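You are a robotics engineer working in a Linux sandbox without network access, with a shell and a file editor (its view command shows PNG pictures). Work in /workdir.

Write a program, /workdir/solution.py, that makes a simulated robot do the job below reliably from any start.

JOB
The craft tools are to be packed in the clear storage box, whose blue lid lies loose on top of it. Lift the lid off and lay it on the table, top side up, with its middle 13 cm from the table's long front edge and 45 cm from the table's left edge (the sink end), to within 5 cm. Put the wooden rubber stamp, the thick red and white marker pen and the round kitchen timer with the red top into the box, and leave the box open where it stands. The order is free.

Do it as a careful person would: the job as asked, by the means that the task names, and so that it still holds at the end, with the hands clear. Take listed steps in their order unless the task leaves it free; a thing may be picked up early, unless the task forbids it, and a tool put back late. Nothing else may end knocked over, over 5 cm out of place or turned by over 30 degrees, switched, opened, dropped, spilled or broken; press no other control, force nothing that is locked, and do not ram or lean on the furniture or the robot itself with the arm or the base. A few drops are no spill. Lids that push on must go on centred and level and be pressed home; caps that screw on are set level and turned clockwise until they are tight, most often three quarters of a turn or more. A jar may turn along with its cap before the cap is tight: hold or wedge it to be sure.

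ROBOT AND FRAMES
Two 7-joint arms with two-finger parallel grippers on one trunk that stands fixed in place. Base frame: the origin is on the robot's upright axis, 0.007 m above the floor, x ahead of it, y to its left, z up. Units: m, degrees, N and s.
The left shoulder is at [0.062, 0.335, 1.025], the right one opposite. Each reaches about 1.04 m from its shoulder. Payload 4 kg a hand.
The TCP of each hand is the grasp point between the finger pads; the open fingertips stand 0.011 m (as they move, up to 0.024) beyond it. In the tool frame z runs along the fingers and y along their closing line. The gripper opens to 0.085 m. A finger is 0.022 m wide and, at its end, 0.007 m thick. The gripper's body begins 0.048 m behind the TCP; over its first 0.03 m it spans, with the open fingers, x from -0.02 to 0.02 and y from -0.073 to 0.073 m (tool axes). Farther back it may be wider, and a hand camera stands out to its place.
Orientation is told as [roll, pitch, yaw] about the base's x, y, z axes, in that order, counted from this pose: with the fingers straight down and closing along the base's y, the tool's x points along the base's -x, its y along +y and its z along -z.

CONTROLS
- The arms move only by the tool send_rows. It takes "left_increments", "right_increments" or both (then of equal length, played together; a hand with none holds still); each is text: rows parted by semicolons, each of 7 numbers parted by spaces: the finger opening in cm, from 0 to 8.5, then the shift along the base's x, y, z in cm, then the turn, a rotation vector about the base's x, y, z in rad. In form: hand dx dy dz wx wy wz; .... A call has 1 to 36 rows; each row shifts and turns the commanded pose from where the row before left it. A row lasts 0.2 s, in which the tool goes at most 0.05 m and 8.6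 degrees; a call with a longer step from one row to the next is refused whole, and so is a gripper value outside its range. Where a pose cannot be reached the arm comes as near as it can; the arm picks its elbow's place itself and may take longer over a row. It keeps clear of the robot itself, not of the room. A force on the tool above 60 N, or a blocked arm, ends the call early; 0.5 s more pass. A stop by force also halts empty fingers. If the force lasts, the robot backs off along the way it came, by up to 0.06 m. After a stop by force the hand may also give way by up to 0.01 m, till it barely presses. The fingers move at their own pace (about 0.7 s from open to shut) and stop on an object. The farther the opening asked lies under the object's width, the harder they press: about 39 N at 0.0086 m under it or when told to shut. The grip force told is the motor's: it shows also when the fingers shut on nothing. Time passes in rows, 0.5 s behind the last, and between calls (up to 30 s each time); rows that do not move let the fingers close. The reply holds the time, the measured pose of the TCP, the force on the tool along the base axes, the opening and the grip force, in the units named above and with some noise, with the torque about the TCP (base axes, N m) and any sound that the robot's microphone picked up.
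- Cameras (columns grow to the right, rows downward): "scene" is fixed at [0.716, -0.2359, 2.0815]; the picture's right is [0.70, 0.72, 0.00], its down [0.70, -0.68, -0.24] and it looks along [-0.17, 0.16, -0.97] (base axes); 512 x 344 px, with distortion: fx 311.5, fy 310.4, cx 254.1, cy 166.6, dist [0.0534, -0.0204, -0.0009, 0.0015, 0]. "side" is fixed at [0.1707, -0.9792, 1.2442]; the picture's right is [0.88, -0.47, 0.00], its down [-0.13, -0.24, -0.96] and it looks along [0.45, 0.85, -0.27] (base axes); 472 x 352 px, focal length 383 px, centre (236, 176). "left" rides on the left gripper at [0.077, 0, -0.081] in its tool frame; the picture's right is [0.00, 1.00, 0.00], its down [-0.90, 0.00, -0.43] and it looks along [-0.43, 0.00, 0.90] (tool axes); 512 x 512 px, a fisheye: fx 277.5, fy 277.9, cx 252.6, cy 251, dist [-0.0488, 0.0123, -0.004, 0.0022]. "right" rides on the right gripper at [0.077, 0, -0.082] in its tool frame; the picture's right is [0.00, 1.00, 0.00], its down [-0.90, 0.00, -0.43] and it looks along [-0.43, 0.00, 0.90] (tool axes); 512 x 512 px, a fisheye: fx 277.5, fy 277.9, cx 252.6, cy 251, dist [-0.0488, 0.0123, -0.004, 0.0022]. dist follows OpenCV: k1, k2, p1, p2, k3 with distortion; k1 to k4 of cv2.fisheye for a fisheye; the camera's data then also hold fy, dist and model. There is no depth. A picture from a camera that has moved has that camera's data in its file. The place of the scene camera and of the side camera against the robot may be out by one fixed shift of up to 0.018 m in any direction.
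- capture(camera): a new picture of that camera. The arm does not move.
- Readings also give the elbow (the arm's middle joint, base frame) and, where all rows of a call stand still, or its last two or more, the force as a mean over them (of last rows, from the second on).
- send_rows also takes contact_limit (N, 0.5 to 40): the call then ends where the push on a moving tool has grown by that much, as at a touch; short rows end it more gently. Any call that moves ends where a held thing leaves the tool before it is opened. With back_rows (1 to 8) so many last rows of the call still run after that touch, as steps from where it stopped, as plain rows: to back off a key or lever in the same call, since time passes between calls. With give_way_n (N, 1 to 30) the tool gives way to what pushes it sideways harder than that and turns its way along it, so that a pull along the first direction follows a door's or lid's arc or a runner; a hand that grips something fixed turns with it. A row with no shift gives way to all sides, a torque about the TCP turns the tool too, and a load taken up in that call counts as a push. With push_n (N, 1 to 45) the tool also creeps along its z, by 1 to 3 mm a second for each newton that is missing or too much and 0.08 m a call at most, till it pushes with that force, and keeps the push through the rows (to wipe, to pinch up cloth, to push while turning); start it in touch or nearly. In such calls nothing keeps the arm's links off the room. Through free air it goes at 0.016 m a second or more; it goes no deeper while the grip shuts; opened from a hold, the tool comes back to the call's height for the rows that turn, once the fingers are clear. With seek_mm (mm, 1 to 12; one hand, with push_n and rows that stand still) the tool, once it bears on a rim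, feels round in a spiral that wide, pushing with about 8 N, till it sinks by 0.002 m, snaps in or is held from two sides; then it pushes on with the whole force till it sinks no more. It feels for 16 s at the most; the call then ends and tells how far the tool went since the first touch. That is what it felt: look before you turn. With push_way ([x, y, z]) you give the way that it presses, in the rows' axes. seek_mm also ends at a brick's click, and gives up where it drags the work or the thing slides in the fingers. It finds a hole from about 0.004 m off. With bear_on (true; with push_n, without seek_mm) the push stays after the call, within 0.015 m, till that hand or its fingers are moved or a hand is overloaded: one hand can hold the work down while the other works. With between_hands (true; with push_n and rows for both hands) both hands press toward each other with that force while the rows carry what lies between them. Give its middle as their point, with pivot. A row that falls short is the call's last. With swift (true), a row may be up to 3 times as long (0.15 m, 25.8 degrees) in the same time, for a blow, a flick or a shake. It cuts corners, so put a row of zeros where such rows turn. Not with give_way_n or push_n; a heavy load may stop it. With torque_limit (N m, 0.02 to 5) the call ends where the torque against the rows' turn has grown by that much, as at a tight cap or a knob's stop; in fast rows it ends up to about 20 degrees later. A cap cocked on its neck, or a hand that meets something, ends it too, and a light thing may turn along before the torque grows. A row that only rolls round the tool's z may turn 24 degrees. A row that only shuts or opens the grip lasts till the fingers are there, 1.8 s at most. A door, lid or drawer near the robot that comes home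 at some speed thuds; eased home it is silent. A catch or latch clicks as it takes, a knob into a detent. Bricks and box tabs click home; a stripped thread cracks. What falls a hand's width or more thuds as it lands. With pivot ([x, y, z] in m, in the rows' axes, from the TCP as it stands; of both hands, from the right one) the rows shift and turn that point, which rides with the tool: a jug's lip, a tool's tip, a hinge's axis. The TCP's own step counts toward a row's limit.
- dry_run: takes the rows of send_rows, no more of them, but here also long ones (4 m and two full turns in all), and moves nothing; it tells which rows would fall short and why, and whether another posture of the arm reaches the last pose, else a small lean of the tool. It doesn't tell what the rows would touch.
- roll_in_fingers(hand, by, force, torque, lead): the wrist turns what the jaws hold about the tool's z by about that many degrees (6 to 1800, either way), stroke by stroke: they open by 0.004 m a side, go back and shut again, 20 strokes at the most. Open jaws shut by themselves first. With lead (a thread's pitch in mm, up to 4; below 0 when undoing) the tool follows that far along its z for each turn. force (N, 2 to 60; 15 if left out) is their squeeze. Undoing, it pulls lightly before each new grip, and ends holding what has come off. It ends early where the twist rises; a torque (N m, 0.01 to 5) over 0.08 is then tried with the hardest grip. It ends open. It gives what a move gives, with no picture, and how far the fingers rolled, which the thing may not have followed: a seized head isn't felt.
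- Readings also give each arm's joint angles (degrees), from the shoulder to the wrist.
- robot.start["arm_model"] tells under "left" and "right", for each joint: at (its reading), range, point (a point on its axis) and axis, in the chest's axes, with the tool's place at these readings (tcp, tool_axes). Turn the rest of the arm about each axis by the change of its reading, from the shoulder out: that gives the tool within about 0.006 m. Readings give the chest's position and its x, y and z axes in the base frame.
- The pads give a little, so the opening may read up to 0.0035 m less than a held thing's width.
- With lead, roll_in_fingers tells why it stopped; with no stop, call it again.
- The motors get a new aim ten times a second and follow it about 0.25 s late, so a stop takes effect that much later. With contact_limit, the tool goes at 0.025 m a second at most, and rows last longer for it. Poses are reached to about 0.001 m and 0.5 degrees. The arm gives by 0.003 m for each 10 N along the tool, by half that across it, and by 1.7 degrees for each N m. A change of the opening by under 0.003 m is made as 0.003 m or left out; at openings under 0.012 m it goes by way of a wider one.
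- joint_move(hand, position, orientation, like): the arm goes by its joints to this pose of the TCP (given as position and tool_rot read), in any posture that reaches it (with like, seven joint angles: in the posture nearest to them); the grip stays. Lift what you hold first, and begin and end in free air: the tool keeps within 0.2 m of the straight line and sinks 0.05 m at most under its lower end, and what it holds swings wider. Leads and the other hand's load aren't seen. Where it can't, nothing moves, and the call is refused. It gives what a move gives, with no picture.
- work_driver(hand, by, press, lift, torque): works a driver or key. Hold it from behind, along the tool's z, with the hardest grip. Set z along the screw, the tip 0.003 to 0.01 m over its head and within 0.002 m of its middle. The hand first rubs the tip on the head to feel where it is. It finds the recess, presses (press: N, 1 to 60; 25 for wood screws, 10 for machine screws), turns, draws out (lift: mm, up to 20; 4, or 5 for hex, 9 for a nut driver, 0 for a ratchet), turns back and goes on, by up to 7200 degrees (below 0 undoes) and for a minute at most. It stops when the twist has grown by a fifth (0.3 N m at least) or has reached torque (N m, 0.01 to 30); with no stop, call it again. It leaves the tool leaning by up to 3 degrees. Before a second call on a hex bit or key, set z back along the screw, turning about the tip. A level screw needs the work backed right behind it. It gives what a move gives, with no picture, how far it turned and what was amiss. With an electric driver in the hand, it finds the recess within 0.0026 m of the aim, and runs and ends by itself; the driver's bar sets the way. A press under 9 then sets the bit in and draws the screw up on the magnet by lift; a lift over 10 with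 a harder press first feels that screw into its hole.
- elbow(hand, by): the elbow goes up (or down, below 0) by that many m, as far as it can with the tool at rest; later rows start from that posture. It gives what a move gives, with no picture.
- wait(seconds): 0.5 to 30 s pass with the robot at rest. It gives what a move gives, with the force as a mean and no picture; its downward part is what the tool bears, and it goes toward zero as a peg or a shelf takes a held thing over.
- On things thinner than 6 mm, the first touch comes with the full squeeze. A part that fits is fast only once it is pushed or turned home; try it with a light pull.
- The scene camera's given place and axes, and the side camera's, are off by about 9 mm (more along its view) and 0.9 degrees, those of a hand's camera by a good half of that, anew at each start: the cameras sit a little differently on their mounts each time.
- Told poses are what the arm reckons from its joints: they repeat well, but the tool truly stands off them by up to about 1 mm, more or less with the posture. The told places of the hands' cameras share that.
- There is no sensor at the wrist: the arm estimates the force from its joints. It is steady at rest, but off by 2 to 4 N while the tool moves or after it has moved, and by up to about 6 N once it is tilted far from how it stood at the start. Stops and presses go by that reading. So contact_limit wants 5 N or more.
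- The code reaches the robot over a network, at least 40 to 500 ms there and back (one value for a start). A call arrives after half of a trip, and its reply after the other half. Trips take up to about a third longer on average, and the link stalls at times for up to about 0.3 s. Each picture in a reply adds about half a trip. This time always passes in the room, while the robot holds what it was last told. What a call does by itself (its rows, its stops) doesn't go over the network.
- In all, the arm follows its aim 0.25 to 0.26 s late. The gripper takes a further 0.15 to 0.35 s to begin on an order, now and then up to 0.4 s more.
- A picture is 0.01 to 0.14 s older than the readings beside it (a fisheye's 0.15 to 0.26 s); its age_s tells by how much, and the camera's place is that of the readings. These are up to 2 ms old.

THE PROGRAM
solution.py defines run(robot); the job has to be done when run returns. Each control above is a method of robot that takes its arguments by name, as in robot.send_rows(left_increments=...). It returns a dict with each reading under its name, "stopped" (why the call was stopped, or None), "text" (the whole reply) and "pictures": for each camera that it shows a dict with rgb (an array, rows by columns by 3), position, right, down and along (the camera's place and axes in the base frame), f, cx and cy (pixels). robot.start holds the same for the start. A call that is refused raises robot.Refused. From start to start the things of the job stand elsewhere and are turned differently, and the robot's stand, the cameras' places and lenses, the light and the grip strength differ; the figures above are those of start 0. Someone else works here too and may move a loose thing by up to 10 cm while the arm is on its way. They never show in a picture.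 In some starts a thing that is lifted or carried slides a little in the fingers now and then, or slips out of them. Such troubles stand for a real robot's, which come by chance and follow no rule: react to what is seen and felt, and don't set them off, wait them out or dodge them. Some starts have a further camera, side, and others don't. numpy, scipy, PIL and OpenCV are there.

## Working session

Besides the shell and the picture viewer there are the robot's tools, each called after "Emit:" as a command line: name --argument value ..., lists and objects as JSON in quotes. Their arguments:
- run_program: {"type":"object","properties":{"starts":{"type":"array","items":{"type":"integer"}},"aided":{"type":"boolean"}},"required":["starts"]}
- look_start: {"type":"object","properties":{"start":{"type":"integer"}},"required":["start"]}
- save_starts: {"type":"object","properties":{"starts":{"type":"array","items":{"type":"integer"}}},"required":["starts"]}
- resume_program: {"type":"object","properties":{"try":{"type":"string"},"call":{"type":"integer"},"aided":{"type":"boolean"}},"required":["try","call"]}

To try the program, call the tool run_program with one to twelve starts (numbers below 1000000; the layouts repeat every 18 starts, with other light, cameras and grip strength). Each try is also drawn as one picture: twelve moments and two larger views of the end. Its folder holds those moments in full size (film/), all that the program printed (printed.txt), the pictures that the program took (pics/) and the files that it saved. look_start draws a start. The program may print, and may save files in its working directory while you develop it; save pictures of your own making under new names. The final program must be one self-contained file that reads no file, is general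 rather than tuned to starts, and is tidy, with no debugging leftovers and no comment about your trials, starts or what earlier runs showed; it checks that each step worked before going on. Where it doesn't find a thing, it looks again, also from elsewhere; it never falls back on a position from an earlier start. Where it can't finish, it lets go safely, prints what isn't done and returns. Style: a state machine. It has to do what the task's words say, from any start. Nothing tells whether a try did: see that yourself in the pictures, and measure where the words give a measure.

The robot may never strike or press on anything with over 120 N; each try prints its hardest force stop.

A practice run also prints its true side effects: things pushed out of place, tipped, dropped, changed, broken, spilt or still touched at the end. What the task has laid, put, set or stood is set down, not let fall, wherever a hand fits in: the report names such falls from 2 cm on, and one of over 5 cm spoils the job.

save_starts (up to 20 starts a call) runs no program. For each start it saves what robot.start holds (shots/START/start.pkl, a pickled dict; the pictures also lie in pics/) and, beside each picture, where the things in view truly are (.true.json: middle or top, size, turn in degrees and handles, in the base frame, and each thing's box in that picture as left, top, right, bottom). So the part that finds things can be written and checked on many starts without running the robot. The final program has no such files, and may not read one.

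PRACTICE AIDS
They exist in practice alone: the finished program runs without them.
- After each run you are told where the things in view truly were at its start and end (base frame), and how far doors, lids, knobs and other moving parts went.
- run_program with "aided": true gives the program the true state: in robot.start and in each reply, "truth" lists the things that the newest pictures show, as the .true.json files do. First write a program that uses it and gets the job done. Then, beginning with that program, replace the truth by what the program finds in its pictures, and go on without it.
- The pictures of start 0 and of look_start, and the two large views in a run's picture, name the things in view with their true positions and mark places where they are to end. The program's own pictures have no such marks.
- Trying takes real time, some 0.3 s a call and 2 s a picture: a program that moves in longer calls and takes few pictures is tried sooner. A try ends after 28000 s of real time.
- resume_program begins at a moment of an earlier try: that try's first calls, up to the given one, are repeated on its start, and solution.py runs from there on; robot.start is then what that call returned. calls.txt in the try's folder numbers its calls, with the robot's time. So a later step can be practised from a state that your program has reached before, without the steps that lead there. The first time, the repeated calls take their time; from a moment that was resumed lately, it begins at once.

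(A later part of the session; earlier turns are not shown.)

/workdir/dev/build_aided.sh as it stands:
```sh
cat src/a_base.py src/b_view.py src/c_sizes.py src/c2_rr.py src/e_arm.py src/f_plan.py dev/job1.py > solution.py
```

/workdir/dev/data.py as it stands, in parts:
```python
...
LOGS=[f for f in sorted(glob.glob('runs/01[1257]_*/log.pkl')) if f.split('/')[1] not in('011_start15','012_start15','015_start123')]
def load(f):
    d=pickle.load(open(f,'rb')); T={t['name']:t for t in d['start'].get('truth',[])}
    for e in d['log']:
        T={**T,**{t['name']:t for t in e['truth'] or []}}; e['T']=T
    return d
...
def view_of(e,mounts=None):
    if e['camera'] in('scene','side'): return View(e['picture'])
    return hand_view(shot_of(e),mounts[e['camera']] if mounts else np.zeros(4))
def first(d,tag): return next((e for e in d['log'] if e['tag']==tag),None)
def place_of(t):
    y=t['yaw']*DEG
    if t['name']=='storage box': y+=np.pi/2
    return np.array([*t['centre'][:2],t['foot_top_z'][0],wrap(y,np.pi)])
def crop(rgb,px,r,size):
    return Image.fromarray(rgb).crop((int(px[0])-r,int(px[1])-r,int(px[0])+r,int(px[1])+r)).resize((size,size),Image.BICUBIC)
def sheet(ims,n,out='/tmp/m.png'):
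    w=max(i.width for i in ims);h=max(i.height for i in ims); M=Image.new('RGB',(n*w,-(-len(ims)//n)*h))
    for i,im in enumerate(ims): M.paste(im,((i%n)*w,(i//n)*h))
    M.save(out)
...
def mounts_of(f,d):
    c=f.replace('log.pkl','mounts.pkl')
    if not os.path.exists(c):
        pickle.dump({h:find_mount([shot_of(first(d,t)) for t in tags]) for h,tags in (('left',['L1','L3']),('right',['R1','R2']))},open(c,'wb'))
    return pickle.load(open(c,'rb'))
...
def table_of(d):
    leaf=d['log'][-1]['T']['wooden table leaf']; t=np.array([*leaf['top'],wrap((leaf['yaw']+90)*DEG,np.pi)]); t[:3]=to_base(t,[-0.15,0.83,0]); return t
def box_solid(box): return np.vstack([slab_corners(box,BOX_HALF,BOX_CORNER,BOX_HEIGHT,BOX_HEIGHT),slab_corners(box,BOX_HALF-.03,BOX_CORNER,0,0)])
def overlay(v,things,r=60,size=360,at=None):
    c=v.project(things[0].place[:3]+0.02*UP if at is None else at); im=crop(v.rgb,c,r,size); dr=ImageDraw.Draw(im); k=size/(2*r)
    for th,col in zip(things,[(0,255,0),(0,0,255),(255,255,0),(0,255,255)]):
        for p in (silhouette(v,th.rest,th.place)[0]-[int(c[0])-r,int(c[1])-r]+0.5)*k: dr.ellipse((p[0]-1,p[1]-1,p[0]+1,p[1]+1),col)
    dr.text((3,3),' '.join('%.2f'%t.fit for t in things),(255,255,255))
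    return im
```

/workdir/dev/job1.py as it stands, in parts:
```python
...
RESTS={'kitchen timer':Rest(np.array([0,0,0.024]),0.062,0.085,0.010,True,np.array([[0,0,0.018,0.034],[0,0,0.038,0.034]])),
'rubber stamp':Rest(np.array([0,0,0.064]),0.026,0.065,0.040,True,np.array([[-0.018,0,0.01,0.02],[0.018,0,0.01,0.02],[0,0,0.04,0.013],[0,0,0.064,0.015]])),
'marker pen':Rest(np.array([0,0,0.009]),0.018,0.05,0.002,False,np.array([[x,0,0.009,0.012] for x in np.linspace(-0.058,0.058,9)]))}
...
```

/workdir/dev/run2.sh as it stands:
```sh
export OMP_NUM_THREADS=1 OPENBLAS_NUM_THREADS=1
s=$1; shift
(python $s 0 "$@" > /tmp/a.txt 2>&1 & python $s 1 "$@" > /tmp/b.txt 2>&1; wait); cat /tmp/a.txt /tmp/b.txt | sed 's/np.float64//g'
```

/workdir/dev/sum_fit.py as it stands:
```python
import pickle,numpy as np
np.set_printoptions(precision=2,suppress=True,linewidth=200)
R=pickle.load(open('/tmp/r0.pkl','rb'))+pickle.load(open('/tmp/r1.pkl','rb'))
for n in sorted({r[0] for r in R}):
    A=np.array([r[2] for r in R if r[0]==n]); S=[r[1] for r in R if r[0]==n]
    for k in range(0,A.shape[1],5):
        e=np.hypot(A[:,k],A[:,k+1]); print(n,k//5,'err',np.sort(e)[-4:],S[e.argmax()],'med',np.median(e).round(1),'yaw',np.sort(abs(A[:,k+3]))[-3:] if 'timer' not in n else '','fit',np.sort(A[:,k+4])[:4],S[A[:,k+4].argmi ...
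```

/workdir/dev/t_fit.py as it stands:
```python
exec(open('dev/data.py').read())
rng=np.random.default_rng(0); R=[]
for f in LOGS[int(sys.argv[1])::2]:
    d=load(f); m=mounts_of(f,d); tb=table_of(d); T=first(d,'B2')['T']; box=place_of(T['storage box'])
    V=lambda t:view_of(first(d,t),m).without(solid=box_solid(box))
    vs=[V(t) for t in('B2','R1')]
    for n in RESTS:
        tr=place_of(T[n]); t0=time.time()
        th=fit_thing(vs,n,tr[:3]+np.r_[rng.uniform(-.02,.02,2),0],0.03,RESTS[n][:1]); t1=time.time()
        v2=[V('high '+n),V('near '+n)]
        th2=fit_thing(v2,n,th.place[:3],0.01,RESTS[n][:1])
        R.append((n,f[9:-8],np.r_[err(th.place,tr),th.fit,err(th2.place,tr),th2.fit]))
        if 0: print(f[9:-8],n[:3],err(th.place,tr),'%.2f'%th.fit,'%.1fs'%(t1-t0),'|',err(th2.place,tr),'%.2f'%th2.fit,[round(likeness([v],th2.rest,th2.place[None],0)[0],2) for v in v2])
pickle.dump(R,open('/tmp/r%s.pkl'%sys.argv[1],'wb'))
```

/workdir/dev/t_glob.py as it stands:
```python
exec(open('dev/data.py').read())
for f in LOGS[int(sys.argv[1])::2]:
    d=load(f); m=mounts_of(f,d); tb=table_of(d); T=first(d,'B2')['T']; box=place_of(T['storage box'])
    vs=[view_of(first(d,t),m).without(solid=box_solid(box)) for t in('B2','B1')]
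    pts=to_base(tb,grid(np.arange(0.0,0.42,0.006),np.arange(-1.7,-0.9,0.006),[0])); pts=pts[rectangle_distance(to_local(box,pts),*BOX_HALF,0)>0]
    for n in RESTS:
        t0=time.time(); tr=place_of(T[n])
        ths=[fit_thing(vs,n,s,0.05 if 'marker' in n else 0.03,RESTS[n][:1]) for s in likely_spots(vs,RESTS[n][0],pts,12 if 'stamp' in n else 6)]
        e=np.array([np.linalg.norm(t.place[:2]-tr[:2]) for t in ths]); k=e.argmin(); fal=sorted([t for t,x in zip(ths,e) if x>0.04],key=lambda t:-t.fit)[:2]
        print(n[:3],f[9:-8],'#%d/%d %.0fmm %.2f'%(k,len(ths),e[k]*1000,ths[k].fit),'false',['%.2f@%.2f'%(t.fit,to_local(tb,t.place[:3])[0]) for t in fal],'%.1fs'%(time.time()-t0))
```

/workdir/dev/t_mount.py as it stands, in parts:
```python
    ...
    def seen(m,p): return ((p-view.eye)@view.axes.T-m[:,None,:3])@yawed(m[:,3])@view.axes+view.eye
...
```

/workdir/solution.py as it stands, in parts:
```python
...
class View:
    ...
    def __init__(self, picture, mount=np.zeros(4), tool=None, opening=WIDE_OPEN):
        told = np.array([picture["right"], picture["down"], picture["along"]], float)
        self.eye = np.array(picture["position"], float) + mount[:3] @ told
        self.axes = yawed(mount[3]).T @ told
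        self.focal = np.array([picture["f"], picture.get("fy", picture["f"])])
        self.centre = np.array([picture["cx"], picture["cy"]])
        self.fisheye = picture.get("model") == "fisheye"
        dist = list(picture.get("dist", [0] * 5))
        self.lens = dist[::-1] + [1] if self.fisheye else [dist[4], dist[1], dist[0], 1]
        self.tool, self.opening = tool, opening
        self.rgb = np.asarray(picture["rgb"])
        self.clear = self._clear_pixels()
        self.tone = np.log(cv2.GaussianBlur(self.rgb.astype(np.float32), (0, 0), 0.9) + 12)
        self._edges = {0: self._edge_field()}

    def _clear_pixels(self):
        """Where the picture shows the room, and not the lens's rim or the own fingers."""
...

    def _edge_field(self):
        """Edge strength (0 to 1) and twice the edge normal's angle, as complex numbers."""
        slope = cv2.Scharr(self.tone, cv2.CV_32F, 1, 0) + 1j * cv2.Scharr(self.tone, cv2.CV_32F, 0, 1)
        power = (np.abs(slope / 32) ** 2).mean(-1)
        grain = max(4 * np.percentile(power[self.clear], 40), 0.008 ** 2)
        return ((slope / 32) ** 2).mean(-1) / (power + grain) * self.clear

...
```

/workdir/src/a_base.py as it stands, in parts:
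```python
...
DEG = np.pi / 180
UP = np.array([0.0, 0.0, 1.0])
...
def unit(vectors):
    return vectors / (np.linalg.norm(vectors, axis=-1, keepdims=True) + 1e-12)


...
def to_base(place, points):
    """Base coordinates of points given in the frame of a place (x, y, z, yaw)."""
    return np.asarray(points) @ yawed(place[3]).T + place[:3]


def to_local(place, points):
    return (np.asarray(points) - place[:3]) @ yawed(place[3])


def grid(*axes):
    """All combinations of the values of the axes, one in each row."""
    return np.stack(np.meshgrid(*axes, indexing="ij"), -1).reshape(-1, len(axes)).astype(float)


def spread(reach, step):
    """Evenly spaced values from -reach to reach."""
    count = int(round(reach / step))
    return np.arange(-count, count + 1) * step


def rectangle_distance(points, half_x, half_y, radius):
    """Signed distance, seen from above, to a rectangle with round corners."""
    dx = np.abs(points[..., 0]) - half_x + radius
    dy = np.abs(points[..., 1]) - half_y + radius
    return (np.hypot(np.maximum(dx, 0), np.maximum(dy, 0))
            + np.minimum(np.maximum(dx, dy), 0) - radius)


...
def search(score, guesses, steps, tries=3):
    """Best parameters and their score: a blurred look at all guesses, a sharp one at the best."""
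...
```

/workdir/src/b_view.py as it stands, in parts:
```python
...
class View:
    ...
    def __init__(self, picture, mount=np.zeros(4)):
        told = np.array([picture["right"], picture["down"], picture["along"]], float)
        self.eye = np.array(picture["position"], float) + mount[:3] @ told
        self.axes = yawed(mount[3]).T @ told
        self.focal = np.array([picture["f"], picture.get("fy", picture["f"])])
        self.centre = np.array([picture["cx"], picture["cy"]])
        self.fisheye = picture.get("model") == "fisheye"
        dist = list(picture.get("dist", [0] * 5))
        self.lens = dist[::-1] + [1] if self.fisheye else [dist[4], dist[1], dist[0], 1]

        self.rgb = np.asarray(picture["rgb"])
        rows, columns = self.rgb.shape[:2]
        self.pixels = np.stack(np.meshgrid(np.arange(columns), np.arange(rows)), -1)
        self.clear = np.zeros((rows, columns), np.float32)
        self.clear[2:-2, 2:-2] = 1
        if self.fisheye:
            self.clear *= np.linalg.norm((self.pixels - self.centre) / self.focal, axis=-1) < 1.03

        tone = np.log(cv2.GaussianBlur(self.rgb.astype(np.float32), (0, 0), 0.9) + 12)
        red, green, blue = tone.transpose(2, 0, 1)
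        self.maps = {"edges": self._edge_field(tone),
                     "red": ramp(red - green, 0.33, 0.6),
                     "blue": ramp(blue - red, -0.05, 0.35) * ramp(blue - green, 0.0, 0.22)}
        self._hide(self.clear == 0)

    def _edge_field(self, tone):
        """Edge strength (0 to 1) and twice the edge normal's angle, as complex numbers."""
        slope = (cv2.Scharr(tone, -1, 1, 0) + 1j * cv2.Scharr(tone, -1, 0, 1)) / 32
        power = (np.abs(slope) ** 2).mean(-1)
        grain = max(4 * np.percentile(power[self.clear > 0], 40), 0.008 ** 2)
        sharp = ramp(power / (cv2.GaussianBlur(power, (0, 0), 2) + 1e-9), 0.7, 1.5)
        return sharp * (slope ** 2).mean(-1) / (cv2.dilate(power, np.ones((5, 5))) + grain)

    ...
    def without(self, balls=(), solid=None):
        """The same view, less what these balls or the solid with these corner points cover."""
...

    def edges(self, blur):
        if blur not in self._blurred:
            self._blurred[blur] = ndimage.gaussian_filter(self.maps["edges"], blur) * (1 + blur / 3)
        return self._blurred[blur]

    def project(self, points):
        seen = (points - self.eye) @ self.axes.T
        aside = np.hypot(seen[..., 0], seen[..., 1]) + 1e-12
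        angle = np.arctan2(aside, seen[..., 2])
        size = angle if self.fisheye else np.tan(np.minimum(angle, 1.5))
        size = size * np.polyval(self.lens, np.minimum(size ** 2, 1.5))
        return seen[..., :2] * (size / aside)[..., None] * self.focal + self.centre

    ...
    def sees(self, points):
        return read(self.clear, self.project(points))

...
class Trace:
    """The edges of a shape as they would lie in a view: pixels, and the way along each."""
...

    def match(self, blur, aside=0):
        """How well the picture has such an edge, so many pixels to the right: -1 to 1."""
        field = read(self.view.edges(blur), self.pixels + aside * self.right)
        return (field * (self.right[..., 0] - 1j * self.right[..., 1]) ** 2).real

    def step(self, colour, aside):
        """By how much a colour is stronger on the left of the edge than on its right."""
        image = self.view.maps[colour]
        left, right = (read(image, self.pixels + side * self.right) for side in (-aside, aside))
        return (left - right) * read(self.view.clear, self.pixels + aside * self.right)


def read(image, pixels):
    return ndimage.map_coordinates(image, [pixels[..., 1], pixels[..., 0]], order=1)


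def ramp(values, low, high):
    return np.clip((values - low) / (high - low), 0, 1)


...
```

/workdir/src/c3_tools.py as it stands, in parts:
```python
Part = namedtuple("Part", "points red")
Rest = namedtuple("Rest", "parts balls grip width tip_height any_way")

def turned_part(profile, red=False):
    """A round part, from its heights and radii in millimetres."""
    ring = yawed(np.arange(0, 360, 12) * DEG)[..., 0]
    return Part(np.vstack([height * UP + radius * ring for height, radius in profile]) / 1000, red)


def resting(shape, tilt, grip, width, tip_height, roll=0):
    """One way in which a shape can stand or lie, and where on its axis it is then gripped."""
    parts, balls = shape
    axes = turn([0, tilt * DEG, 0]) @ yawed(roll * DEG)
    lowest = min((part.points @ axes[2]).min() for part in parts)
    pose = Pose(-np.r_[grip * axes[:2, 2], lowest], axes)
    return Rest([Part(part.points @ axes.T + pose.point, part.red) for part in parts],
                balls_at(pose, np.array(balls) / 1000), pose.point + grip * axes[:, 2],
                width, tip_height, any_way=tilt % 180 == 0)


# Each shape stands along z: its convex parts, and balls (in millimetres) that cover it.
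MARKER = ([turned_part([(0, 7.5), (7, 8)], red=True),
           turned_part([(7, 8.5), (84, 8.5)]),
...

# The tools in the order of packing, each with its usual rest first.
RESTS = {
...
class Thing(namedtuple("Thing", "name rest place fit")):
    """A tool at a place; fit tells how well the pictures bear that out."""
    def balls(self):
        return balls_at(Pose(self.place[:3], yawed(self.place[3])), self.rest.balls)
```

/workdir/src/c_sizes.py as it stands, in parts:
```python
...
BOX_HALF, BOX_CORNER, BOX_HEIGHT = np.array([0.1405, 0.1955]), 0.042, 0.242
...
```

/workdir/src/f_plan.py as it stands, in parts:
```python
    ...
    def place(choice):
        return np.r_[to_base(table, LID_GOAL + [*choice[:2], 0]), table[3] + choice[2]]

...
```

View /tmp/m.png

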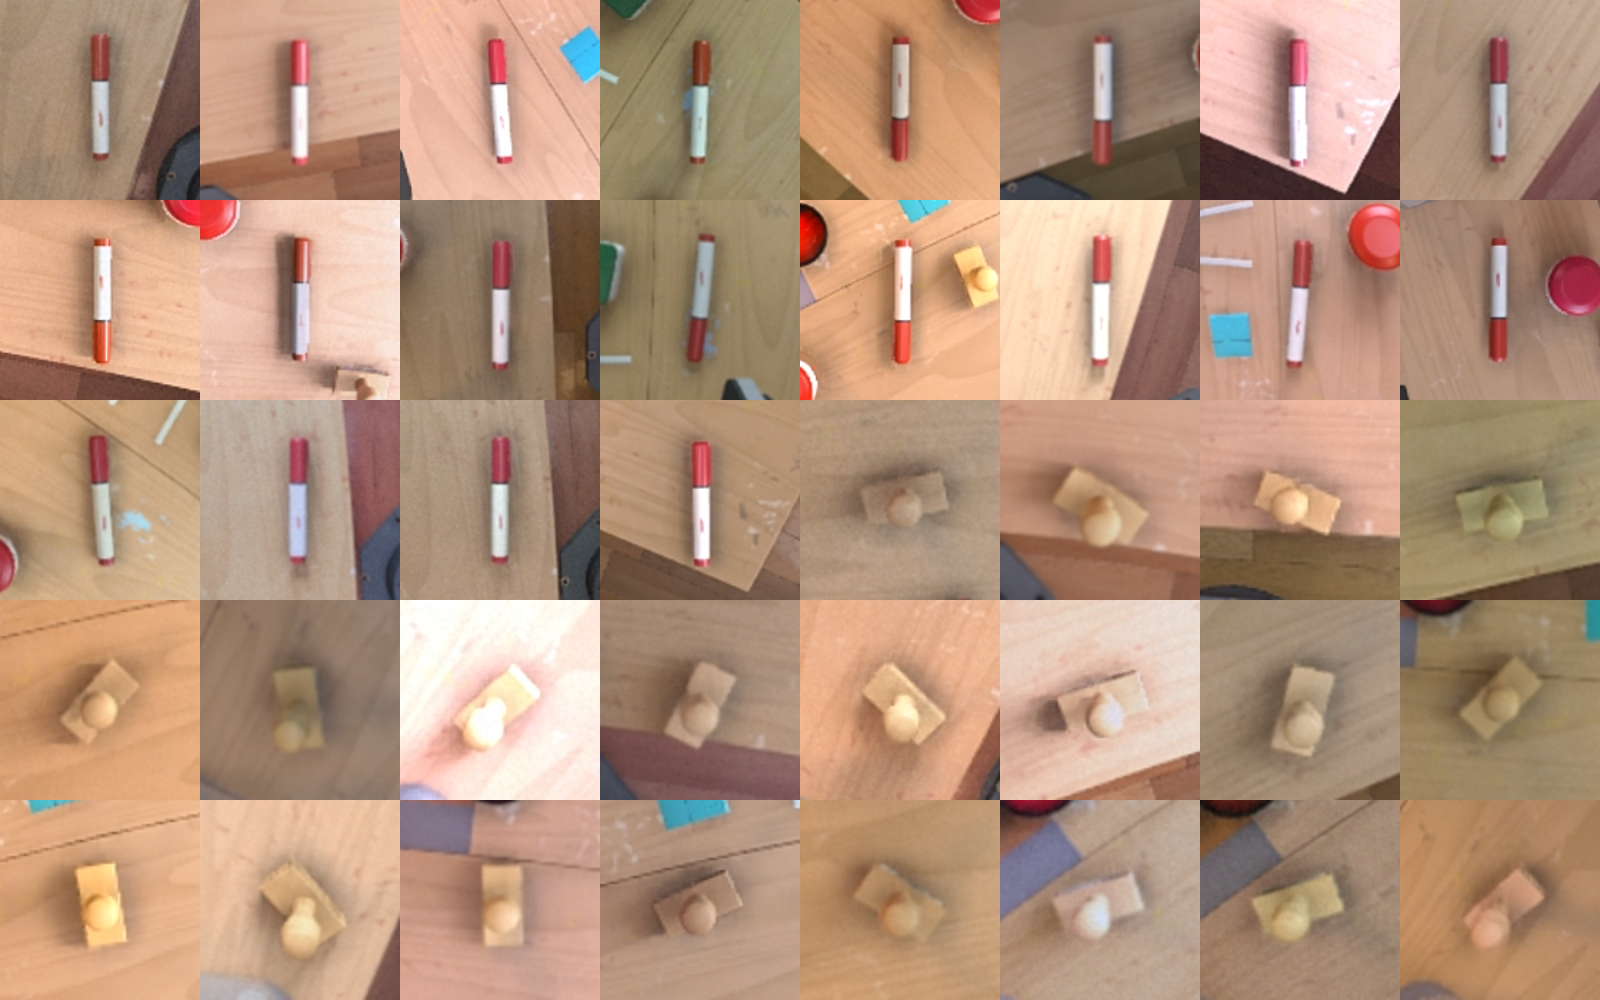

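```bash
cd /workdir && python - <<'E'
s=open('src/b_view.py').read()
s=s.replace("""        tone = np.log(cv2.GaussianBlur(self.rgb.astype(np.float32), (0, 0), 0.9) + 12)
        red, green, blue = tone.transpose(2, 0, 1)
        self.maps = {"edges": self._edge_field(tone),
                     "red": ramp(red - green, 0.33, 0.6),
""","""        self.tone = np.log(cv2.GaussianBlur(self.rgb.astype(np.float32), (0, 0), 0.9) + 12)
        red, green, blue = self.tone.transpose(2, 0, 1)
        self.maps = {"edges": self._edge_field(),
""")
s=s.replace("def _edge_field(self, tone):","def _edge_field(self):").replace("cv2.Scharr(tone,","cv2.Scharr(self.tone,")
s=s.replace("""    def edges(self, blur):""",'''    def against(self, table_points):
        """The same view, with maps of the tools' colours as they differ from the table's."""
        spots = self.project(table_points[self.sees(table_points) > 0.99]).astype(int)
        table = self.tone[spots[:, 1], spots[:, 0]] if len(spots) else self.tone[self.clear > 0]
        red, green, blue = (self.tone - np.median(table, 0)).transpose(2, 0, 1)
        lit = ramp(green, -0.9, -0.6) * self.clear
        view = copy.copy(self)
        view.maps = dict(
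            self.maps, red=ramp(red - green, 0.17, 0.4) * self.clear,
            white=ramp(blue - red, 0.08, 0.25) * ramp(red - green, -0.55, -0.35) * lit,
            wood=ramp(red - blue, -0.3, -0.17) * ramp(-np.abs(red - green), -0.3, -0.15) * lit)
        return view

    def edges(self, blur):''')
open('src/b_view.py','w').write(s)

s=open('src/c3_tools.py').read()
s=s.replace('"points red"','"points colour"').replace("def turned_part(profile, red=False):","def turned_part(colour, profile):")
s=s.replace("""    return Part(np.vstack([height * UP + radius * ring for height, radius in profile]) / 1000, red)
""","""    points = np.vstack([height * UP + radius * ring for height, radius in profile])
    return Part(points / 1000, colour)
""").replace("part.red","part.colour")
i=s.index("MARKER = ("); j=s.index("# The tools in the order")
s=s[:i]+'''MARKER = ([turned_part("red", [(0, 7.5), (7, 8)]),
           turned_part("white", [(7, 8.5), (84, 8.5)]),
           turned_part("red", [(85, 9), (135, 9)])],
          [(0, 0, height, 12) for height in np.linspace(9, 126, 9)])
TIMER = ([turned_part("white", [(0, 27), (4, 31), (50, 31.5)]),
          turned_part("red", [(50, 31), (53, 30), (58, 26), (62, 18)])],
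         [(0, 0, 20, 36), (0, 0, 38, 34)])
STAMP = ([Part(grid([-31, 31], [-15, 15], [4, 20]) / 1000, "wood"),
          Part(grid([-31, 31], [-15, 15], [19.5, 20]) / 1000, "wood"),
          turned_part("wood", [(20, 9), (36, 7.5)]),
          turned_part("wood", [(38, 8), (52, 12), (62, 13.5), (70, 12), (76, 8), (78, 3)])],
         [(-18, 0, 11, 21), (18, 0, 11, 21), (0, 0, 40, 13), (0, 0, 64, 15)])

'''+s[j:]
open('src/c3_tools.py','w').write(s)
E
cat > src/d2_things.py <<'E'
# ------------------------------------------------------- finding the tools

def silhouette(view, rest, place):
    """Pixels on the visible outlines of the parts, the way along each, and the colour inside."""
    parts = [Part(to_base(place, part.points), part.colour) for part in rest.parts]
    parts.sort(key=lambda part: np.linalg.norm(part.points.mean(0) - view.eye))
    found, nearer = [], []
    for points, colour in parts:
        hull = cv2.convexHull(view.project(points).astype(np.float32), clockwise=True)[:, 0]
        sides = np.roll(hull, -1, 0) - hull
        lengths = np.linalg.norm(sides, axis=1) + 1e-9
        ends = np.cumsum(lengths)
        girth = ends[-1] * np.linalg.norm(points[0] - view.eye) / view.focal[0]
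        count = int(np.clip(girth / 0.006, 16 if colour == "red" else 4, 60))
        marks = (np.arange(count) + 0.5) * ends[-1] / count
        side = np.searchsorted(ends, marks)
        pixels = hull[side] + sides[side] * (1 - (ends[side] - marks) / lengths[side])[:, None]
        shown = np.ones(count, bool)
        for corners, outward in nearer:
            shown &= ((pixels[:, None] - corners) * outward).sum(-1).max(1) > 1
        found.append((pixels[shown], sides[side[shown]], np.full(shown.sum(), colour)))
        nearer.append((hull, unit(sides)[:, ::-1] * [-1, 1]))
    return [np.concatenate(column) for column in zip(*found)]


def likeness(views, rest, places, blur):
    """For many places near each other, how well the views show a tool that rests there."""
    total, weight = np.zeros((2, len(places)))
    for yaw in np.unique(places[:, 3]):
        rows = places[:, 3] == yaw
        for view in views:
            pixels, ways, colours = silhouette(view, rest, places[rows].mean(0))
            shifts = view.project(places[rows, :3] + rest.balls[:, 2].mean() * UP)
            pixels = pixels + (shifts - shifts.mean(0))[:, None]
            weight[rows] += read(view.clear, pixels).mean(1)
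            for colour in set(colours):
                trace = Trace(view, pixels[:, colours == colour], ways[colours == colour])
                if colour == "wood":
                    inside = read(view.maps[colour], trace.pixels - 2 * trace.right)
                    values = 1.5 * trace.match(blur) * inside + (inside - trace.seen()) / 2
                else:
                    values = (trace.match(blur) + trace.step(colour, 2 + blur)) / 2
                total[rows] += values.sum(1) / len(colours)
    return total / np.maximum(weight, 0.4 + 0.4 * len(views))


def fit_thing(views, name, spot, reach, rests):
    """The tool as it fits best within reach of a spot."""
    things = []
    for rest in rests:
        size = np.linalg.norm(rest.balls[:, :2], axis=1).max()
        turn_step = 0 if size < 0.001 else min(0.008 / size, 15 * DEG)
        yaws = np.arange(0, np.pi * (2 - rest.any_way), turn_step) if turn_step else [0]
        changes = grid(yaws, [0], spread(reach, 0.005), spread(reach, 0.005))[:, ::-1]
        fit = search(partial(likeness, views, rest), np.r_[spot, 0] + changes,
                     [0.002, 0.002, 0, turn_step / 3])
        things.append(Thing(name, rest, *fit))
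    return max(things, key=lambda thing: thing.fit)


def hint_map(view, colour):
    """Where a view has small red patches or, on wood, edges that run all ways."""
    blurred = ndimage.gaussian_filter
    if colour == "red":
        return blurred(view.maps["red"], 3) - blurred(view.maps["red"], 20)
    field = view.edges(1) * cv2.erode(view.maps["wood"], np.ones((5, 5)))
    field = field * np.abs(field)
    return np.sqrt(np.maximum(blurred(np.abs(field), 10) - np.abs(blurred(field, 10)), 0))


def likely_spots(views, rest, points, count):
    """Those of the points near which a tool may be."""
    top, total, weight = rest.parts[-1], 0, 0
    marks = points + UP * (top.points[:, 2].mean() if top.colour == "red" else 0.025)
    for view in views:
        total += read(hint_map(view, top.colour) * view.clear, view.project(marks))
        weight += view.sees(marks)
    values, spots = total / np.maximum(weight, 0.4 + 0.4 * len(views)), []
    while len(spots) < count and values.max() > 0.05:
        spots.append(points[values.argmax()])
        values[np.linalg.norm(points - spots[-1], axis=1) < 0.045] = 0
    return spots


E
python - <<'E'
s=open('/workdir/src/b_view.py').read()
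s=s.replace('''    def match(self, blur, aside=0):''','''    def seen(self, aside=0):
        return read(self.view.clear, self.pixels + aside * self.right)

    def match(self, blur, aside=0):''').replace("return (left - right) * read(self.view.clear, self.pixels + aside * self.right)","return (left - right) * self.seen(aside)")
open('/workdir/src/b_view.py','w').write(s)
E
cat >> dev/data.py <<'E'
def strip(tb,box,lo=0.01,hi=0.29,step=0.006):
    pts=to_base(tb,grid(np.arange(lo,hi,step),np.arange(-1.66+lo,-0.9,step),[0])); return pts[rectangle_distance(to_local(box,pts),*BOX_HALF,0)>0]
def tool_view(d,m,t):
    e=t if isinstance(t,dict) else first(d,t); box=place_of(e['T']['storage box'])
    return view_of(e,m).without(solid=box_solid(box)).against(strip(table_of(d),box,step=0.015))
E
sed -i 's/V=lambda t:view_of(first(d,t),m).without(solid=box_solid(box))/V=lambda t:tool_view(d,m,t)/' dev/t_fit.py
python - <<'E'
s=open('/workdir/dev/t_glob.py').read()
s=s.replace("[view_of(first(d,t),m).without(solid=box_solid(box)) for t in('B2','B1')]","[tool_view(d,m,t) for t in('B2','B1','R2')]")
s=s.replace("np.arange(0.0,0.42","np.arange(-0.03,0.42")
open('/workdir/dev/t_glob.py','w').write(s)
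E
bash dev/run2.sh dev/t_fit.py; python dev/sum_fit.py; bash dev/run2.sh dev/t_glob.py | sort -s -k1,1
```

```text
kitchen timer 0 err [4.35 5.09 6.08 9.23] start0 med 2.8 yaw  fit [0.43 0.43 0.43 0.44] start24 0.5
kitchen timer 1 err [1.63 1.79 1.82 2.6 ] start25 med 0.9 yaw  fit [0.45 0.46 0.47 0.48] start25 0.53
marker pen 0 err [5.22 5.95 6.06 7.33] start0 med 3.5 yaw [1.18 1.23 1.47] fit [0.35 0.48 0.52 0.52] start4 0.6
marker pen 1 err [2.74 2.9  3.22 4.25] start0 med 1.5 yaw [0.65 0.81 1.14] fit [0.52 0.53 0.54 0.56] start25 0.63
rubber stamp 0 err [5.88 8.02 8.29 8.53] start25 med 3.1 yaw [1.37 2.   2.25] fit [0.15 0.22 0.31 0.37] start25 0.42
rubber stamp 1 err [2.08 2.38 2.41 3.15] start27 med 1.2 yaw [1.25 1.5  2.37] fit [0.28 0.34 0.41 0.42] start35 0.52
kit start0 #0/6 7mm 0.48 false ['0.32@0.41', '0.32@0.41'] 0.5s
kit start16 #0/6 3mm 0.51 false ['0.29@0.40', '0.29@0.40'] 0.5s
kit start2 #0/6 4mm 0.51 false ['0.31@0.40', '0.31@0.40'] 0.5s
kit start4 #0/6 1mm 0.46 false ['0.29@0.40', '0.29@0.40'] 0.5s
kit start24 #0/6 2mm 0.39 false ['0.33@0.40', '0.33@0.40'] 0.5s
kit start26 #5/6 3mm 0.53 false ['0.31@0.39', '0.31@0.39'] 0.6s
kit start28 #0/6 2mm 0.55 false ['0.31@0.40', '0.31@0.40'] 0.6s
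kit start30 #0/6 2mm 0.49 false ['0.29@0.39', '0.29@0.39'] 0.6s
kit start35 #0/6 3mm 0.55 false ['0.29@0.40', '0.29@0.40'] 0.5s
kit start15 #0/6 5mm 0.39 false ['0.32@0.40', '0.32@0.40'] 0.6s
kit start14 #0/6 3mm 0.45 false ['0.27@0.40', '0.27@0.40'] 0.5s
kit start1 #5/6 1mm 0.61 false ['0.36@0.40', '0.36@0.40'] 0.5s
kit start3 #0/6 2mm 0.53 false ['0.31@0.40', '0.31@0.40'] 0.5s
kit start5 #5/6 2mm 0.47 false ['0.32@0.40', '0.32@0.40'] 0.5s
kit start25 #0/6 4mm 0.46 false ['0.36@0.41', '0.36@0.41'] 0.5s
kit start27 #0/6 5mm 0.56 false ['0.30@0.41', '0.30@0.41'] 0.6s
kit start29 #0/6 3mm 0.48 false ['0.27@0.40', '0.27@0.40'] 0.5s
kit start31 #1/6 3mm 0.58 false ['0.36@0.40', '0.36@0.40'] 0.5s
kit start123 #0/6 3mm 0.43 false ['0.27@0.40', '0.27@0.40'] 0.5s
kit start22 #0/6 3mm 0.52 false ['0.26@0.40', '0.26@0.40'] 0.6s
mar start0 #0/6 6mm 0.70 false ['0.25@0.42', '0.25@0.42'] 6.4s
mar start16 #0/6 3mm 0.72 false ['0.20@0.30', '0.19@0.41'] 5.9s
mar start2 #0/6 3mm 0.72 false ['0.31@0.34', '0.17@0.45'] 6.1s
mar start4 #2/6 4mm 0.35 false ['0.18@0.46', '0.16@0.40'] 6.4s
mar start24 #2/6 4mm 0.46 false ['0.17@0.39', '0.16@0.39'] 6.5s
mar start26 #0/6 4mm 0.73 false ['0.18@0.45', '0.16@0.39'] 6.3s
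mar start28 #0/6 1mm 0.59 false ['0.27@0.30', '0.20@0.45'] 6.5s
mar start30 #1/6 1mm 0.69 false ['0.20@0.25', '0.18@0.45'] 6.8s
mar start35 #0/6 3mm 0.60 false ['0.21@0.46', '0.18@0.41'] 7.0s
mar start15 #5/6 5mm 0.57 false ['0.21@0.45', '0.20@0.35'] 6.8s
mar start14 #0/6 2mm 0.52 false ['0.24@0.31', '0.18@0.39'] 6.2s
mar start1 #4/6 1mm 0.55 false ['0.20@0.38', '0.18@0.41'] 6.6s
mar start3 #0/6 2mm 0.61 false ['0.30@0.42', '0.17@0.40'] 6.3s
mar start5 #2/6 4mm 0.63 false ['0.19@0.45', '0.16@0.40'] 6.2s
mar start25 #2/6 3mm 0.46 false ['0.18@0.46', '0.16@0.40'] 6.3s
mar start27 #2/6 5mm 0.59 false ['0.24@0.35', '0.22@0.43'] 6.4s
mar start29 #3/6 4mm 0.55 false ['0.31@0.31', '0.21@0.39'] 6.7s
mar start31 #0/6 3mm 0.76 false ['0.22@0.46', '0.16@0.39'] 6.9s
mar start123 #1/6 4mm 0.69 false ['0.26@-0.01', '0.19@0.33'] 6.1s
mar start22 #0/6 3mm 0.50 false ['0.28@0.34', '0.17@0.41'] 7.6s
rub start0 #2/12 6mm 0.29 false ['0.22@-0.01', '0.18@0.37'] 3.9s
rub start16 #1/12 2mm 0.45 false ['0.21@0.36', '0.20@0.37'] 3.8s
rub start2 #1/12 3mm 0.32 false ['0.33@-0.01', '0.25@-0.01'] 3.9s
rub start4 #2/12 2mm 0.41 false ['0.21@0.37', '0.21@0.37'] 4.3s
rub start24 #0/12 2mm 0.43 false ['0.15@0.31', '0.14@0.36'] 4.0s
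rub start26 #0/12 5mm 0.37 false ['0.18@0.14', '0.18@0.36'] 4.3s
rub start28 #2/12 1mm 0.36 false ['0.18@0.16', '0.15@0.36'] 4.1s
rub start30 #4/12 0mm 0.34 false ['0.18@0.36', '0.18@0.35'] 4.4s
rub start35 #1/12 3mm 0.36 false ['0.18@0.31', '0.17@0.31'] 4.3s
rub start15 #1/12 4mm 0.40 false ['0.15@-0.01', '0.14@0.05'] 4.6s
rub start14 #1/12 1mm 0.34 false ['0.15@-0.01', '0.14@-0.03'] 4.0s
rub start1 #0/12 1mm 0.46 false ['0.22@0.31', '0.21@0.36'] 4.1s
rub start3 #1/12 2mm 0.48 false ['0.22@-0.01', '0.17@0.02'] 4.2s
rub start5 #0/12 3mm 0.47 false ['0.22@-0.02', '0.20@0.37'] 4.1s
rub start25 #5/12 2mm 0.14 false ['0.21@-0.01', '0.16@-0.01'] 3.9s
rub start27 #0/12 7mm 0.26 false ['0.24@-0.01', '0.23@-0.01'] 4.1s
rub start29 #1/12 3mm 0.44 false ['0.22@0.38', '0.22@0.38'] 4.0s
rub start31 #2/12 3mm 0.23 false ['0.18@0.36', '0.18@0.36'] 4.1s
rub start123 #0/12 4mm 0.41 false ['0.16@0.37', '0.16@0.37'] 4.4s
rub start22 #0/12 4mm 0.50 false ['0.23@-0.01', '0.17@0.04'] 4.8s
```

```bash
cd /workdir && cat > dev/t_maps.py <<'E'
exec(open('dev/data.py').read())
ims=[]
for i,n in ((9,'rubber stamp'),(15,'rubber stamp'),(11,'rubber stamp'),(8,'kitchen timer'),(18,'kitchen timer'),(6,'marker pen')):
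    f=LOGS[i]; d=load(f); m=mounts_of(f,d); T=first(d,'B2')['T']; tr=place_of(T[n])
    vs=[tool_view(d,m,t) for t in('B2','B1','R2')]; th=fit_thing(vs,n,tr[:3],0.01,RESTS[n][:1])
    for v in vs:
        t=th._replace(fit=likeness([v],th.rest,th.place[None],0)[0])
        ims.append(overlay(v,[t],40,240))
        ims.append(crop((255*np.dstack([v.maps['red'],v.maps['wood']*.5+.5*np.abs(v.maps['edges']),v.maps['white']])).astype(np.uint8),v.project(th.place[:3]+0.02*UP),40,240))
sheet(ims,6)
E
python dev/t_maps.py
```

```text
(no output)
```

View /tmp/m.png

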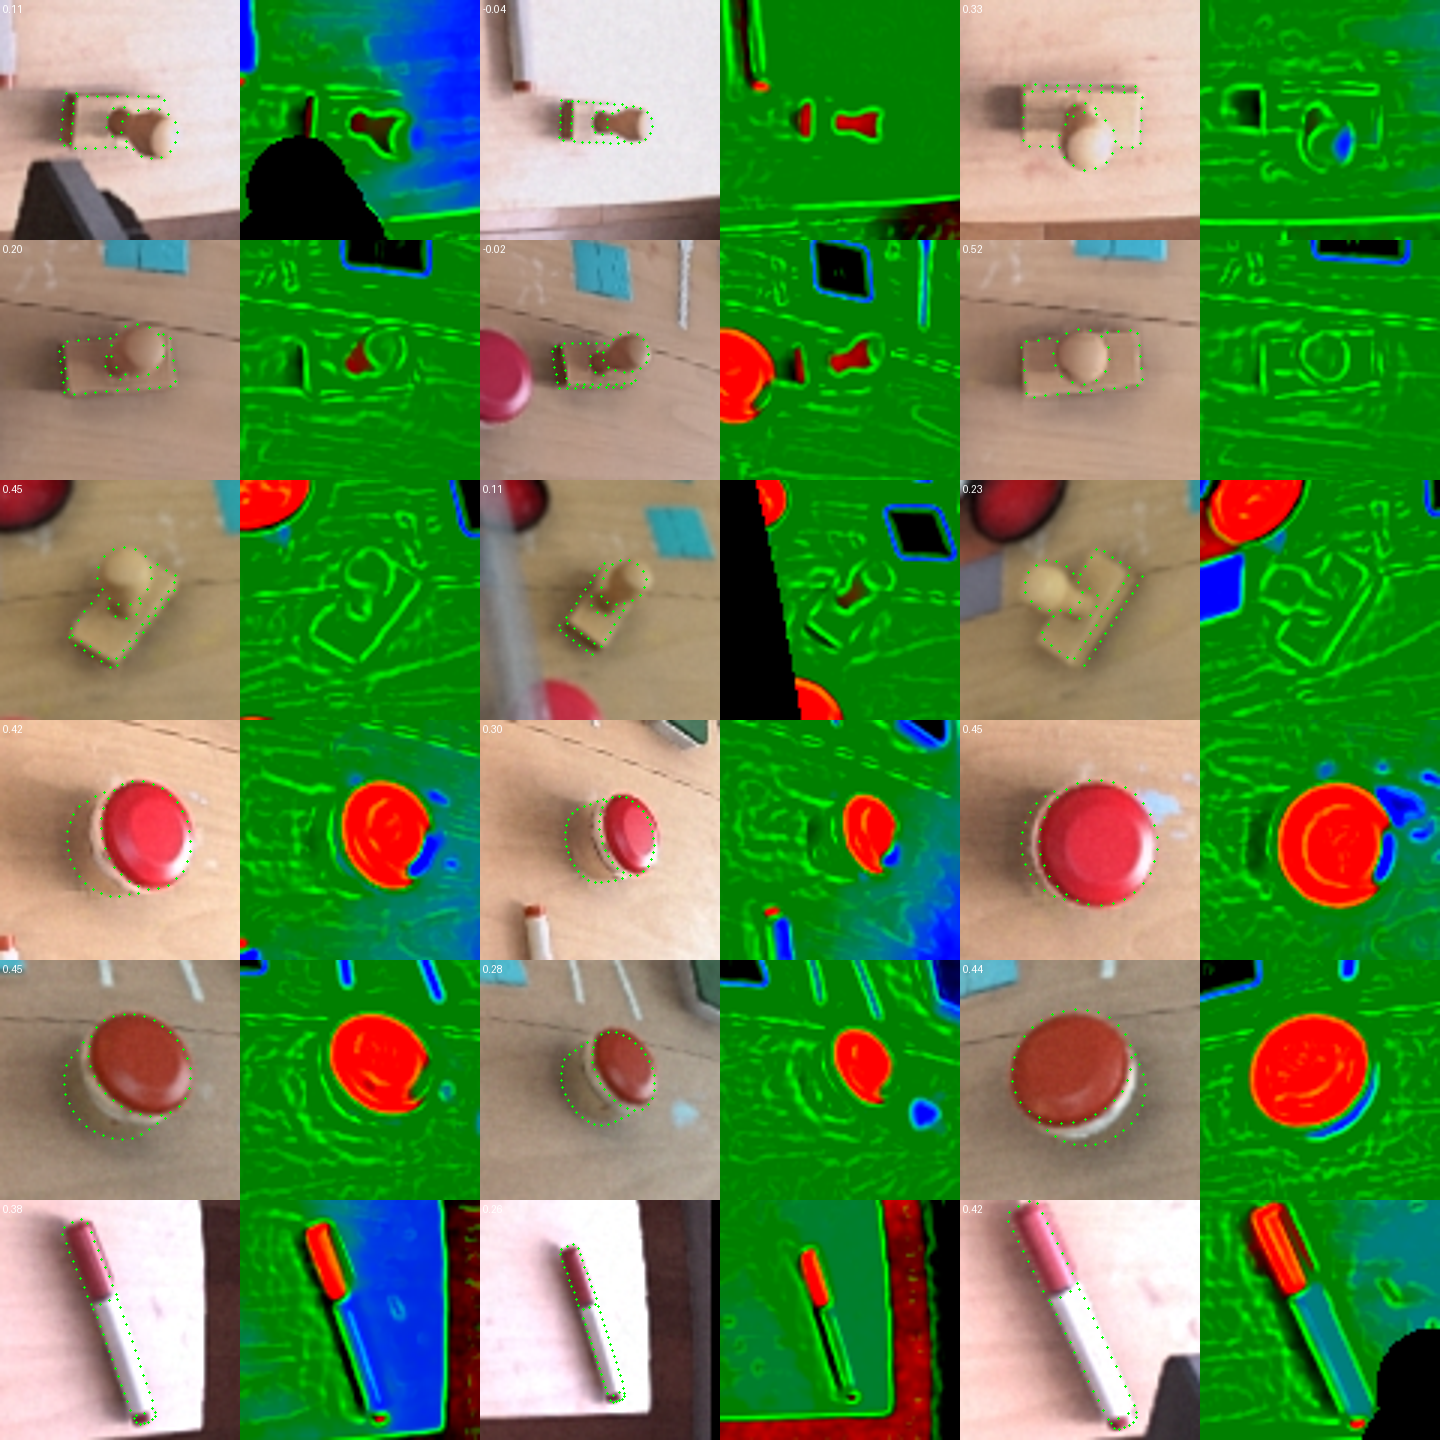

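```bash
cd /workdir && python - <<'E'
s=open('src/b_view.py').read()
i=s.index("        lit = ramp(green"); j=s.index("        return view\n\n    def edges")
s=s[:i]+'''        pale = ramp(green, -1.5, -1.1) * ramp(red - green, -0.55, -0.35) * self.clear
        view = copy.copy(self)
        view.maps = dict(self.maps, red=ramp(red - green, 0.17, 0.4) * self.clear,
                         white=ramp(blue - red, 0.08, 0.25) * pale,
                         plain=ramp(green - red, -0.6, -0.4) * pale)
'''+s[j:]
open('src/b_view.py','w').write(s)
s=open('src/c3_tools.py').read()
s=s.replace('"wood"','"plain"').replace('turned_part("white", [(0, 27), (4, 31), (50, 31.5)]),','turned_part("plain", [(0, 27), (4, 31), (35, 31)]),\n          turned_part("plain", [(36, 31.5), (50, 31.5)]),')
open('src/c3_tools.py','w').write(s)
s=open('src/d2_things.py').read()
i=s.index("def likeness"); j=s.index("def fit_thing")
s=s[:i]+'''def outline_fit(view, rest, places, blur):
    """For near places of one yaw, how well a tool's outline fits, and how much of it is seen."""
    pixels, ways, colours = silhouette(view, rest, places.mean(0))
    shifts = view.project(places[:, :3] + rest.balls[:, 2].mean() * UP)
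    trace = Trace(view, pixels + (shifts - shifts.mean(0))[:, None], ways)
    values, seen = trace.match(blur), trace.seen()
    for colour in set(colours):
        part = colours == colour
        edge = Trace(view, trace.pixels[:, part], ways[part])
        if colour == "plain":
            inside = read(view.maps[colour], edge.pixels - 2 * edge.right)
            values[:, part] = 1.5 * values[:, part] * inside + (inside - seen[:, part]) / 2
        else:
            values[:, part] = (values[:, part] + edge.step(colour, 2 + blur)) / 2
    crosswise = np.abs(trace.right @ [trace.right[:, 0], trace.right[:, 1]]) < 0.7
    weakest = (values @ crosswise / np.maximum(crosswise.sum(0), 1)).min(1)
    return (values.mean(1) + weakest) / 2, seen.mean(1)


def likeness(views, rest, places, blur):
    """For many places near each other, how well the views show a tool that rests there."""
    weights = np.array([1 / np.sum((places[:, :3].mean(0) - view.eye) ** 2) for view in views])
    values = np.zeros(len(places))
    for yaw in np.unique(places[:, 3]):
        rows = places[:, 3] == yaw
        fits = [outline_fit(view, rest, places[rows], blur) for view in views]
        fit, seen = np.average(fits, 0, weights)
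        values[rows] = fit / np.maximum(seen, 0.3 + 0.5 / len(views))
    return values


'''+s[j:]
s=s.replace('view.maps["wood"]','view.maps["plain"]')
open('src/d2_things.py','w').write(s)
E
sed -i "s/('B2','B1','R2')/('B2','R2')/; s/12 if 'stamp' in n else 6/12 if 'stamp' in n else 5/" dev/t_glob.py
bash dev/run2.sh dev/t_fit.py; python dev/sum_fit.py; bash dev/run2.sh dev/t_glob.py | sort -s -k1,1
```

```text
kitchen timer 0 err [3.62 4.54 5.09 8.07] start0 med 2.7 yaw  fit [0.35 0.37 0.37 0.37] start123 0.43
kitchen timer 1 err [1.63 1.76 1.79 2.3 ] start25 med 0.9 yaw  fit [0.49 0.51 0.54 0.54] start25 0.58
marker pen 0 err [5.03 5.45 5.89 7.08] start0 med 3.4 yaw [1.13 1.23 2.44] fit [0.35 0.43 0.45 0.46] start4 0.55
marker pen 1 err [2.24 2.66 2.71 3.51] start0 med 1.5 yaw [0.78 0.81 1.14] fit [0.43 0.49 0.5  0.5 ] start4 0.57
rubber stamp 0 err [5.23 5.34 5.73 7.65] start27 med 3.1 yaw [1.37 1.63 2.  ] fit [0.29 0.34 0.35 0.35] start31 0.41
rubber stamp 1 err [1.83 2.17 2.3  2.44] start27 med 1.2 yaw [0.88 0.88 1.25] fit [0.37 0.4  0.43 0.44] start0 0.52
kit start0 #1/5 6mm 0.64 false ['0.07@0.36', '0.05@0.08'] 0.3s
kit start16 #0/5 2mm 0.48 false ['0.06@0.35', '0.02@0.38'] 0.3s
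kit start2 #1/5 3mm 0.49 false ['0.06@0.35', '0.05@0.08'] 0.3s
kit start4 #4/5 1mm 0.47 false ['0.07@0.35', '0.02@0.40'] 0.4s
kit start24 #0/5 1mm 0.37 false ['0.11@0.35', '0.09@0.36'] 0.3s
kit start26 #2/5 3mm 0.50 false ['0.11@0.35', '0.09@0.04'] 0.3s
kit start28 #4/5 1mm 0.48 false ['0.06@0.34', '0.02@0.37'] 0.3s
kit start30 #0/5 2mm 0.62 false ['0.07@0.25', '0.06@0.37'] 0.4s
kit start35 #4/5 3mm 0.59 false ['0.09@0.36', '0.05@0.40'] 0.3s
kit start15 #1/5 4mm 0.43 false ['0.08@0.37', '0.07@0.34'] 0.3s
kit start14 #4/5 2mm 0.44 false ['0.05@0.36', '0.02@0.38'] 0.4s
kit start1 #3/5 1mm 0.59 false ['0.19@0.35', '0.10@0.36'] 0.3s
kit start3 #4/5 2mm 0.51 false ['0.12@0.35', '0.08@0.38'] 0.4s
kit start5 #0/5 2mm 0.47 false ['0.09@0.35', '0.07@0.37'] 0.4s
kit start25 #1/5 4mm 0.45 false ['0.09@0.36', '-0.01@0.41'] 0.3s
kit start27 #1/5 4mm 0.52 false ['0.07@0.35', '0.04@0.26'] 0.3s
kit start29 #0/5 3mm 0.53 false ['0.09@0.33', '0.04@0.35'] 0.3s
kit start31 #3/5 3mm 0.66 false ['0.12@0.35', '0.06@0.16'] 0.3s
kit start123 #0/5 2mm 0.47 false ['0.08@0.35', '0.04@0.37'] 0.3s
kit start22 #0/5 3mm 0.63 false ['0.07@0.35', '0.06@0.11'] 0.3s
mar start0 #0/5 6mm 0.63 false ['0.13@0.39', '0.13@0.39'] 3.3s
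mar start16 #0/5 2mm 0.74 false ['0.14@0.39', '0.13@0.24'] 3.4s
mar start2 #0/5 3mm 0.68 false ['0.15@0.40', '0.14@0.40'] 3.5s
mar start4 #0/5 3mm 0.34 false ['0.16@0.39', '0.12@0.43'] 3.4s
mar start24 #0/5 4mm 0.51 false ['0.15@0.39', '0.14@0.39'] 3.4s
mar start26 #0/5 4mm 0.64 false ['0.13@0.38', '0.11@0.40'] 3.4s
mar start28 #0/5 1mm 0.55 false ['0.13@0.39', '0.13@0.39'] 3.3s
mar start30 #0/5 1mm 0.60 false ['0.16@0.39', '0.14@0.25'] 3.4s
mar start35 #0/5 3mm 0.63 false ['0.16@0.40', '0.16@0.40'] 3.5s
mar start15 #0/5 5mm 0.65 false ['0.15@0.40', '0.14@0.40'] 3.3s
mar start14 #0/5 2mm 0.54 false ['0.16@0.40', '0.12@0.40'] 3.4s
mar start1 #3/5 2mm 0.55 false ['0.17@0.38', '0.13@0.33'] 3.6s
mar start3 #0/5 2mm 0.61 false ['0.16@0.38', '0.13@0.40'] 3.4s
mar start5 #0/5 4mm 0.65 false ['0.14@0.40', '0.13@0.40'] 3.4s
mar start25 #2/5 4mm 0.48 false ['0.14@0.40', '0.11@0.40'] 3.3s
mar start27 #0/5 5mm 0.58 false ['0.17@0.41', '0.14@0.40'] 3.4s
mar start29 #0/5 3mm 0.62 false ['0.13@0.39', '0.12@0.40'] 3.3s
mar start31 #0/5 3mm 0.69 false ['0.15@0.33', '0.13@0.45'] 3.3s
mar start123 #0/5 3mm 0.66 false ['0.16@0.40', '0.14@0.31'] 3.4s
mar start22 #0/5 3mm 0.47 false ['0.15@0.39', '0.14@0.39'] 3.4s
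rub start0 #2/12 6mm 0.40 false ['0.22@-0.03', '0.16@0.12'] 2.5s
rub start16 #11/12 3mm 0.44 false ['0.23@0.05', '0.19@0.18'] 2.6s
rub start2 #0/12 4mm 0.37 false ['0.24@0.08', '0.24@0.08'] 2.7s
rub start4 #1/12 3mm 0.42 false ['0.23@0.31', '0.16@0.23'] 2.4s
rub start24 #5/12 2mm 0.44 false ['0.21@0.33', '0.21@0.33'] 2.6s
rub start26 #1/12 5mm 0.39 false ['0.18@0.30', '0.16@0.25'] 2.7s
rub start28 #0/12 1mm 0.48 false ['0.16@0.19', '0.16@0.14'] 2.4s
rub start30 #0/12 0mm 0.42 false ['0.20@0.21', '0.19@0.08'] 2.5s
rub start35 #3/12 2mm 0.43 false ['0.22@0.23', '0.21@0.14'] 2.5s
rub start15 #2/12 5mm 0.39 false ['0.18@-0.01', '0.17@0.05'] 2.5s
rub start14 #8/12 0mm 0.35 false ['0.23@0.31', '0.18@0.40'] 2.5s
rub start1 #0/12 0mm 0.48 false ['0.27@0.14', '0.25@0.32'] 2.7s
rub start3 #0/12 2mm 0.46 false ['0.20@0.16', '0.20@0.10'] 2.7s
rub start5 #2/12 4mm 0.50 false ['0.23@-0.03', '0.20@0.16'] 2.5s
rub start25 #4/12 2mm 0.30 false ['0.22@-0.03', '0.20@0.33'] 2.5s
rub start27 #0/12 8mm 0.34 false ['0.17@0.28', '0.17@0.28'] 2.6s
rub start29 #0/12 3mm 0.42 false ['0.23@-0.04', '0.21@0.32'] 2.5s
rub start31 #0/12 3mm 0.39 false ['0.23@0.30', '0.20@0.33'] 2.6s
rub start123 #2/12 5mm 0.38 false ['0.30@-0.02', '0.24@-0.07'] 2.6s
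rub start22 #0/12 3mm 0.50 false ['0.24@0.09', '0.21@0.31'] 2.5s
```

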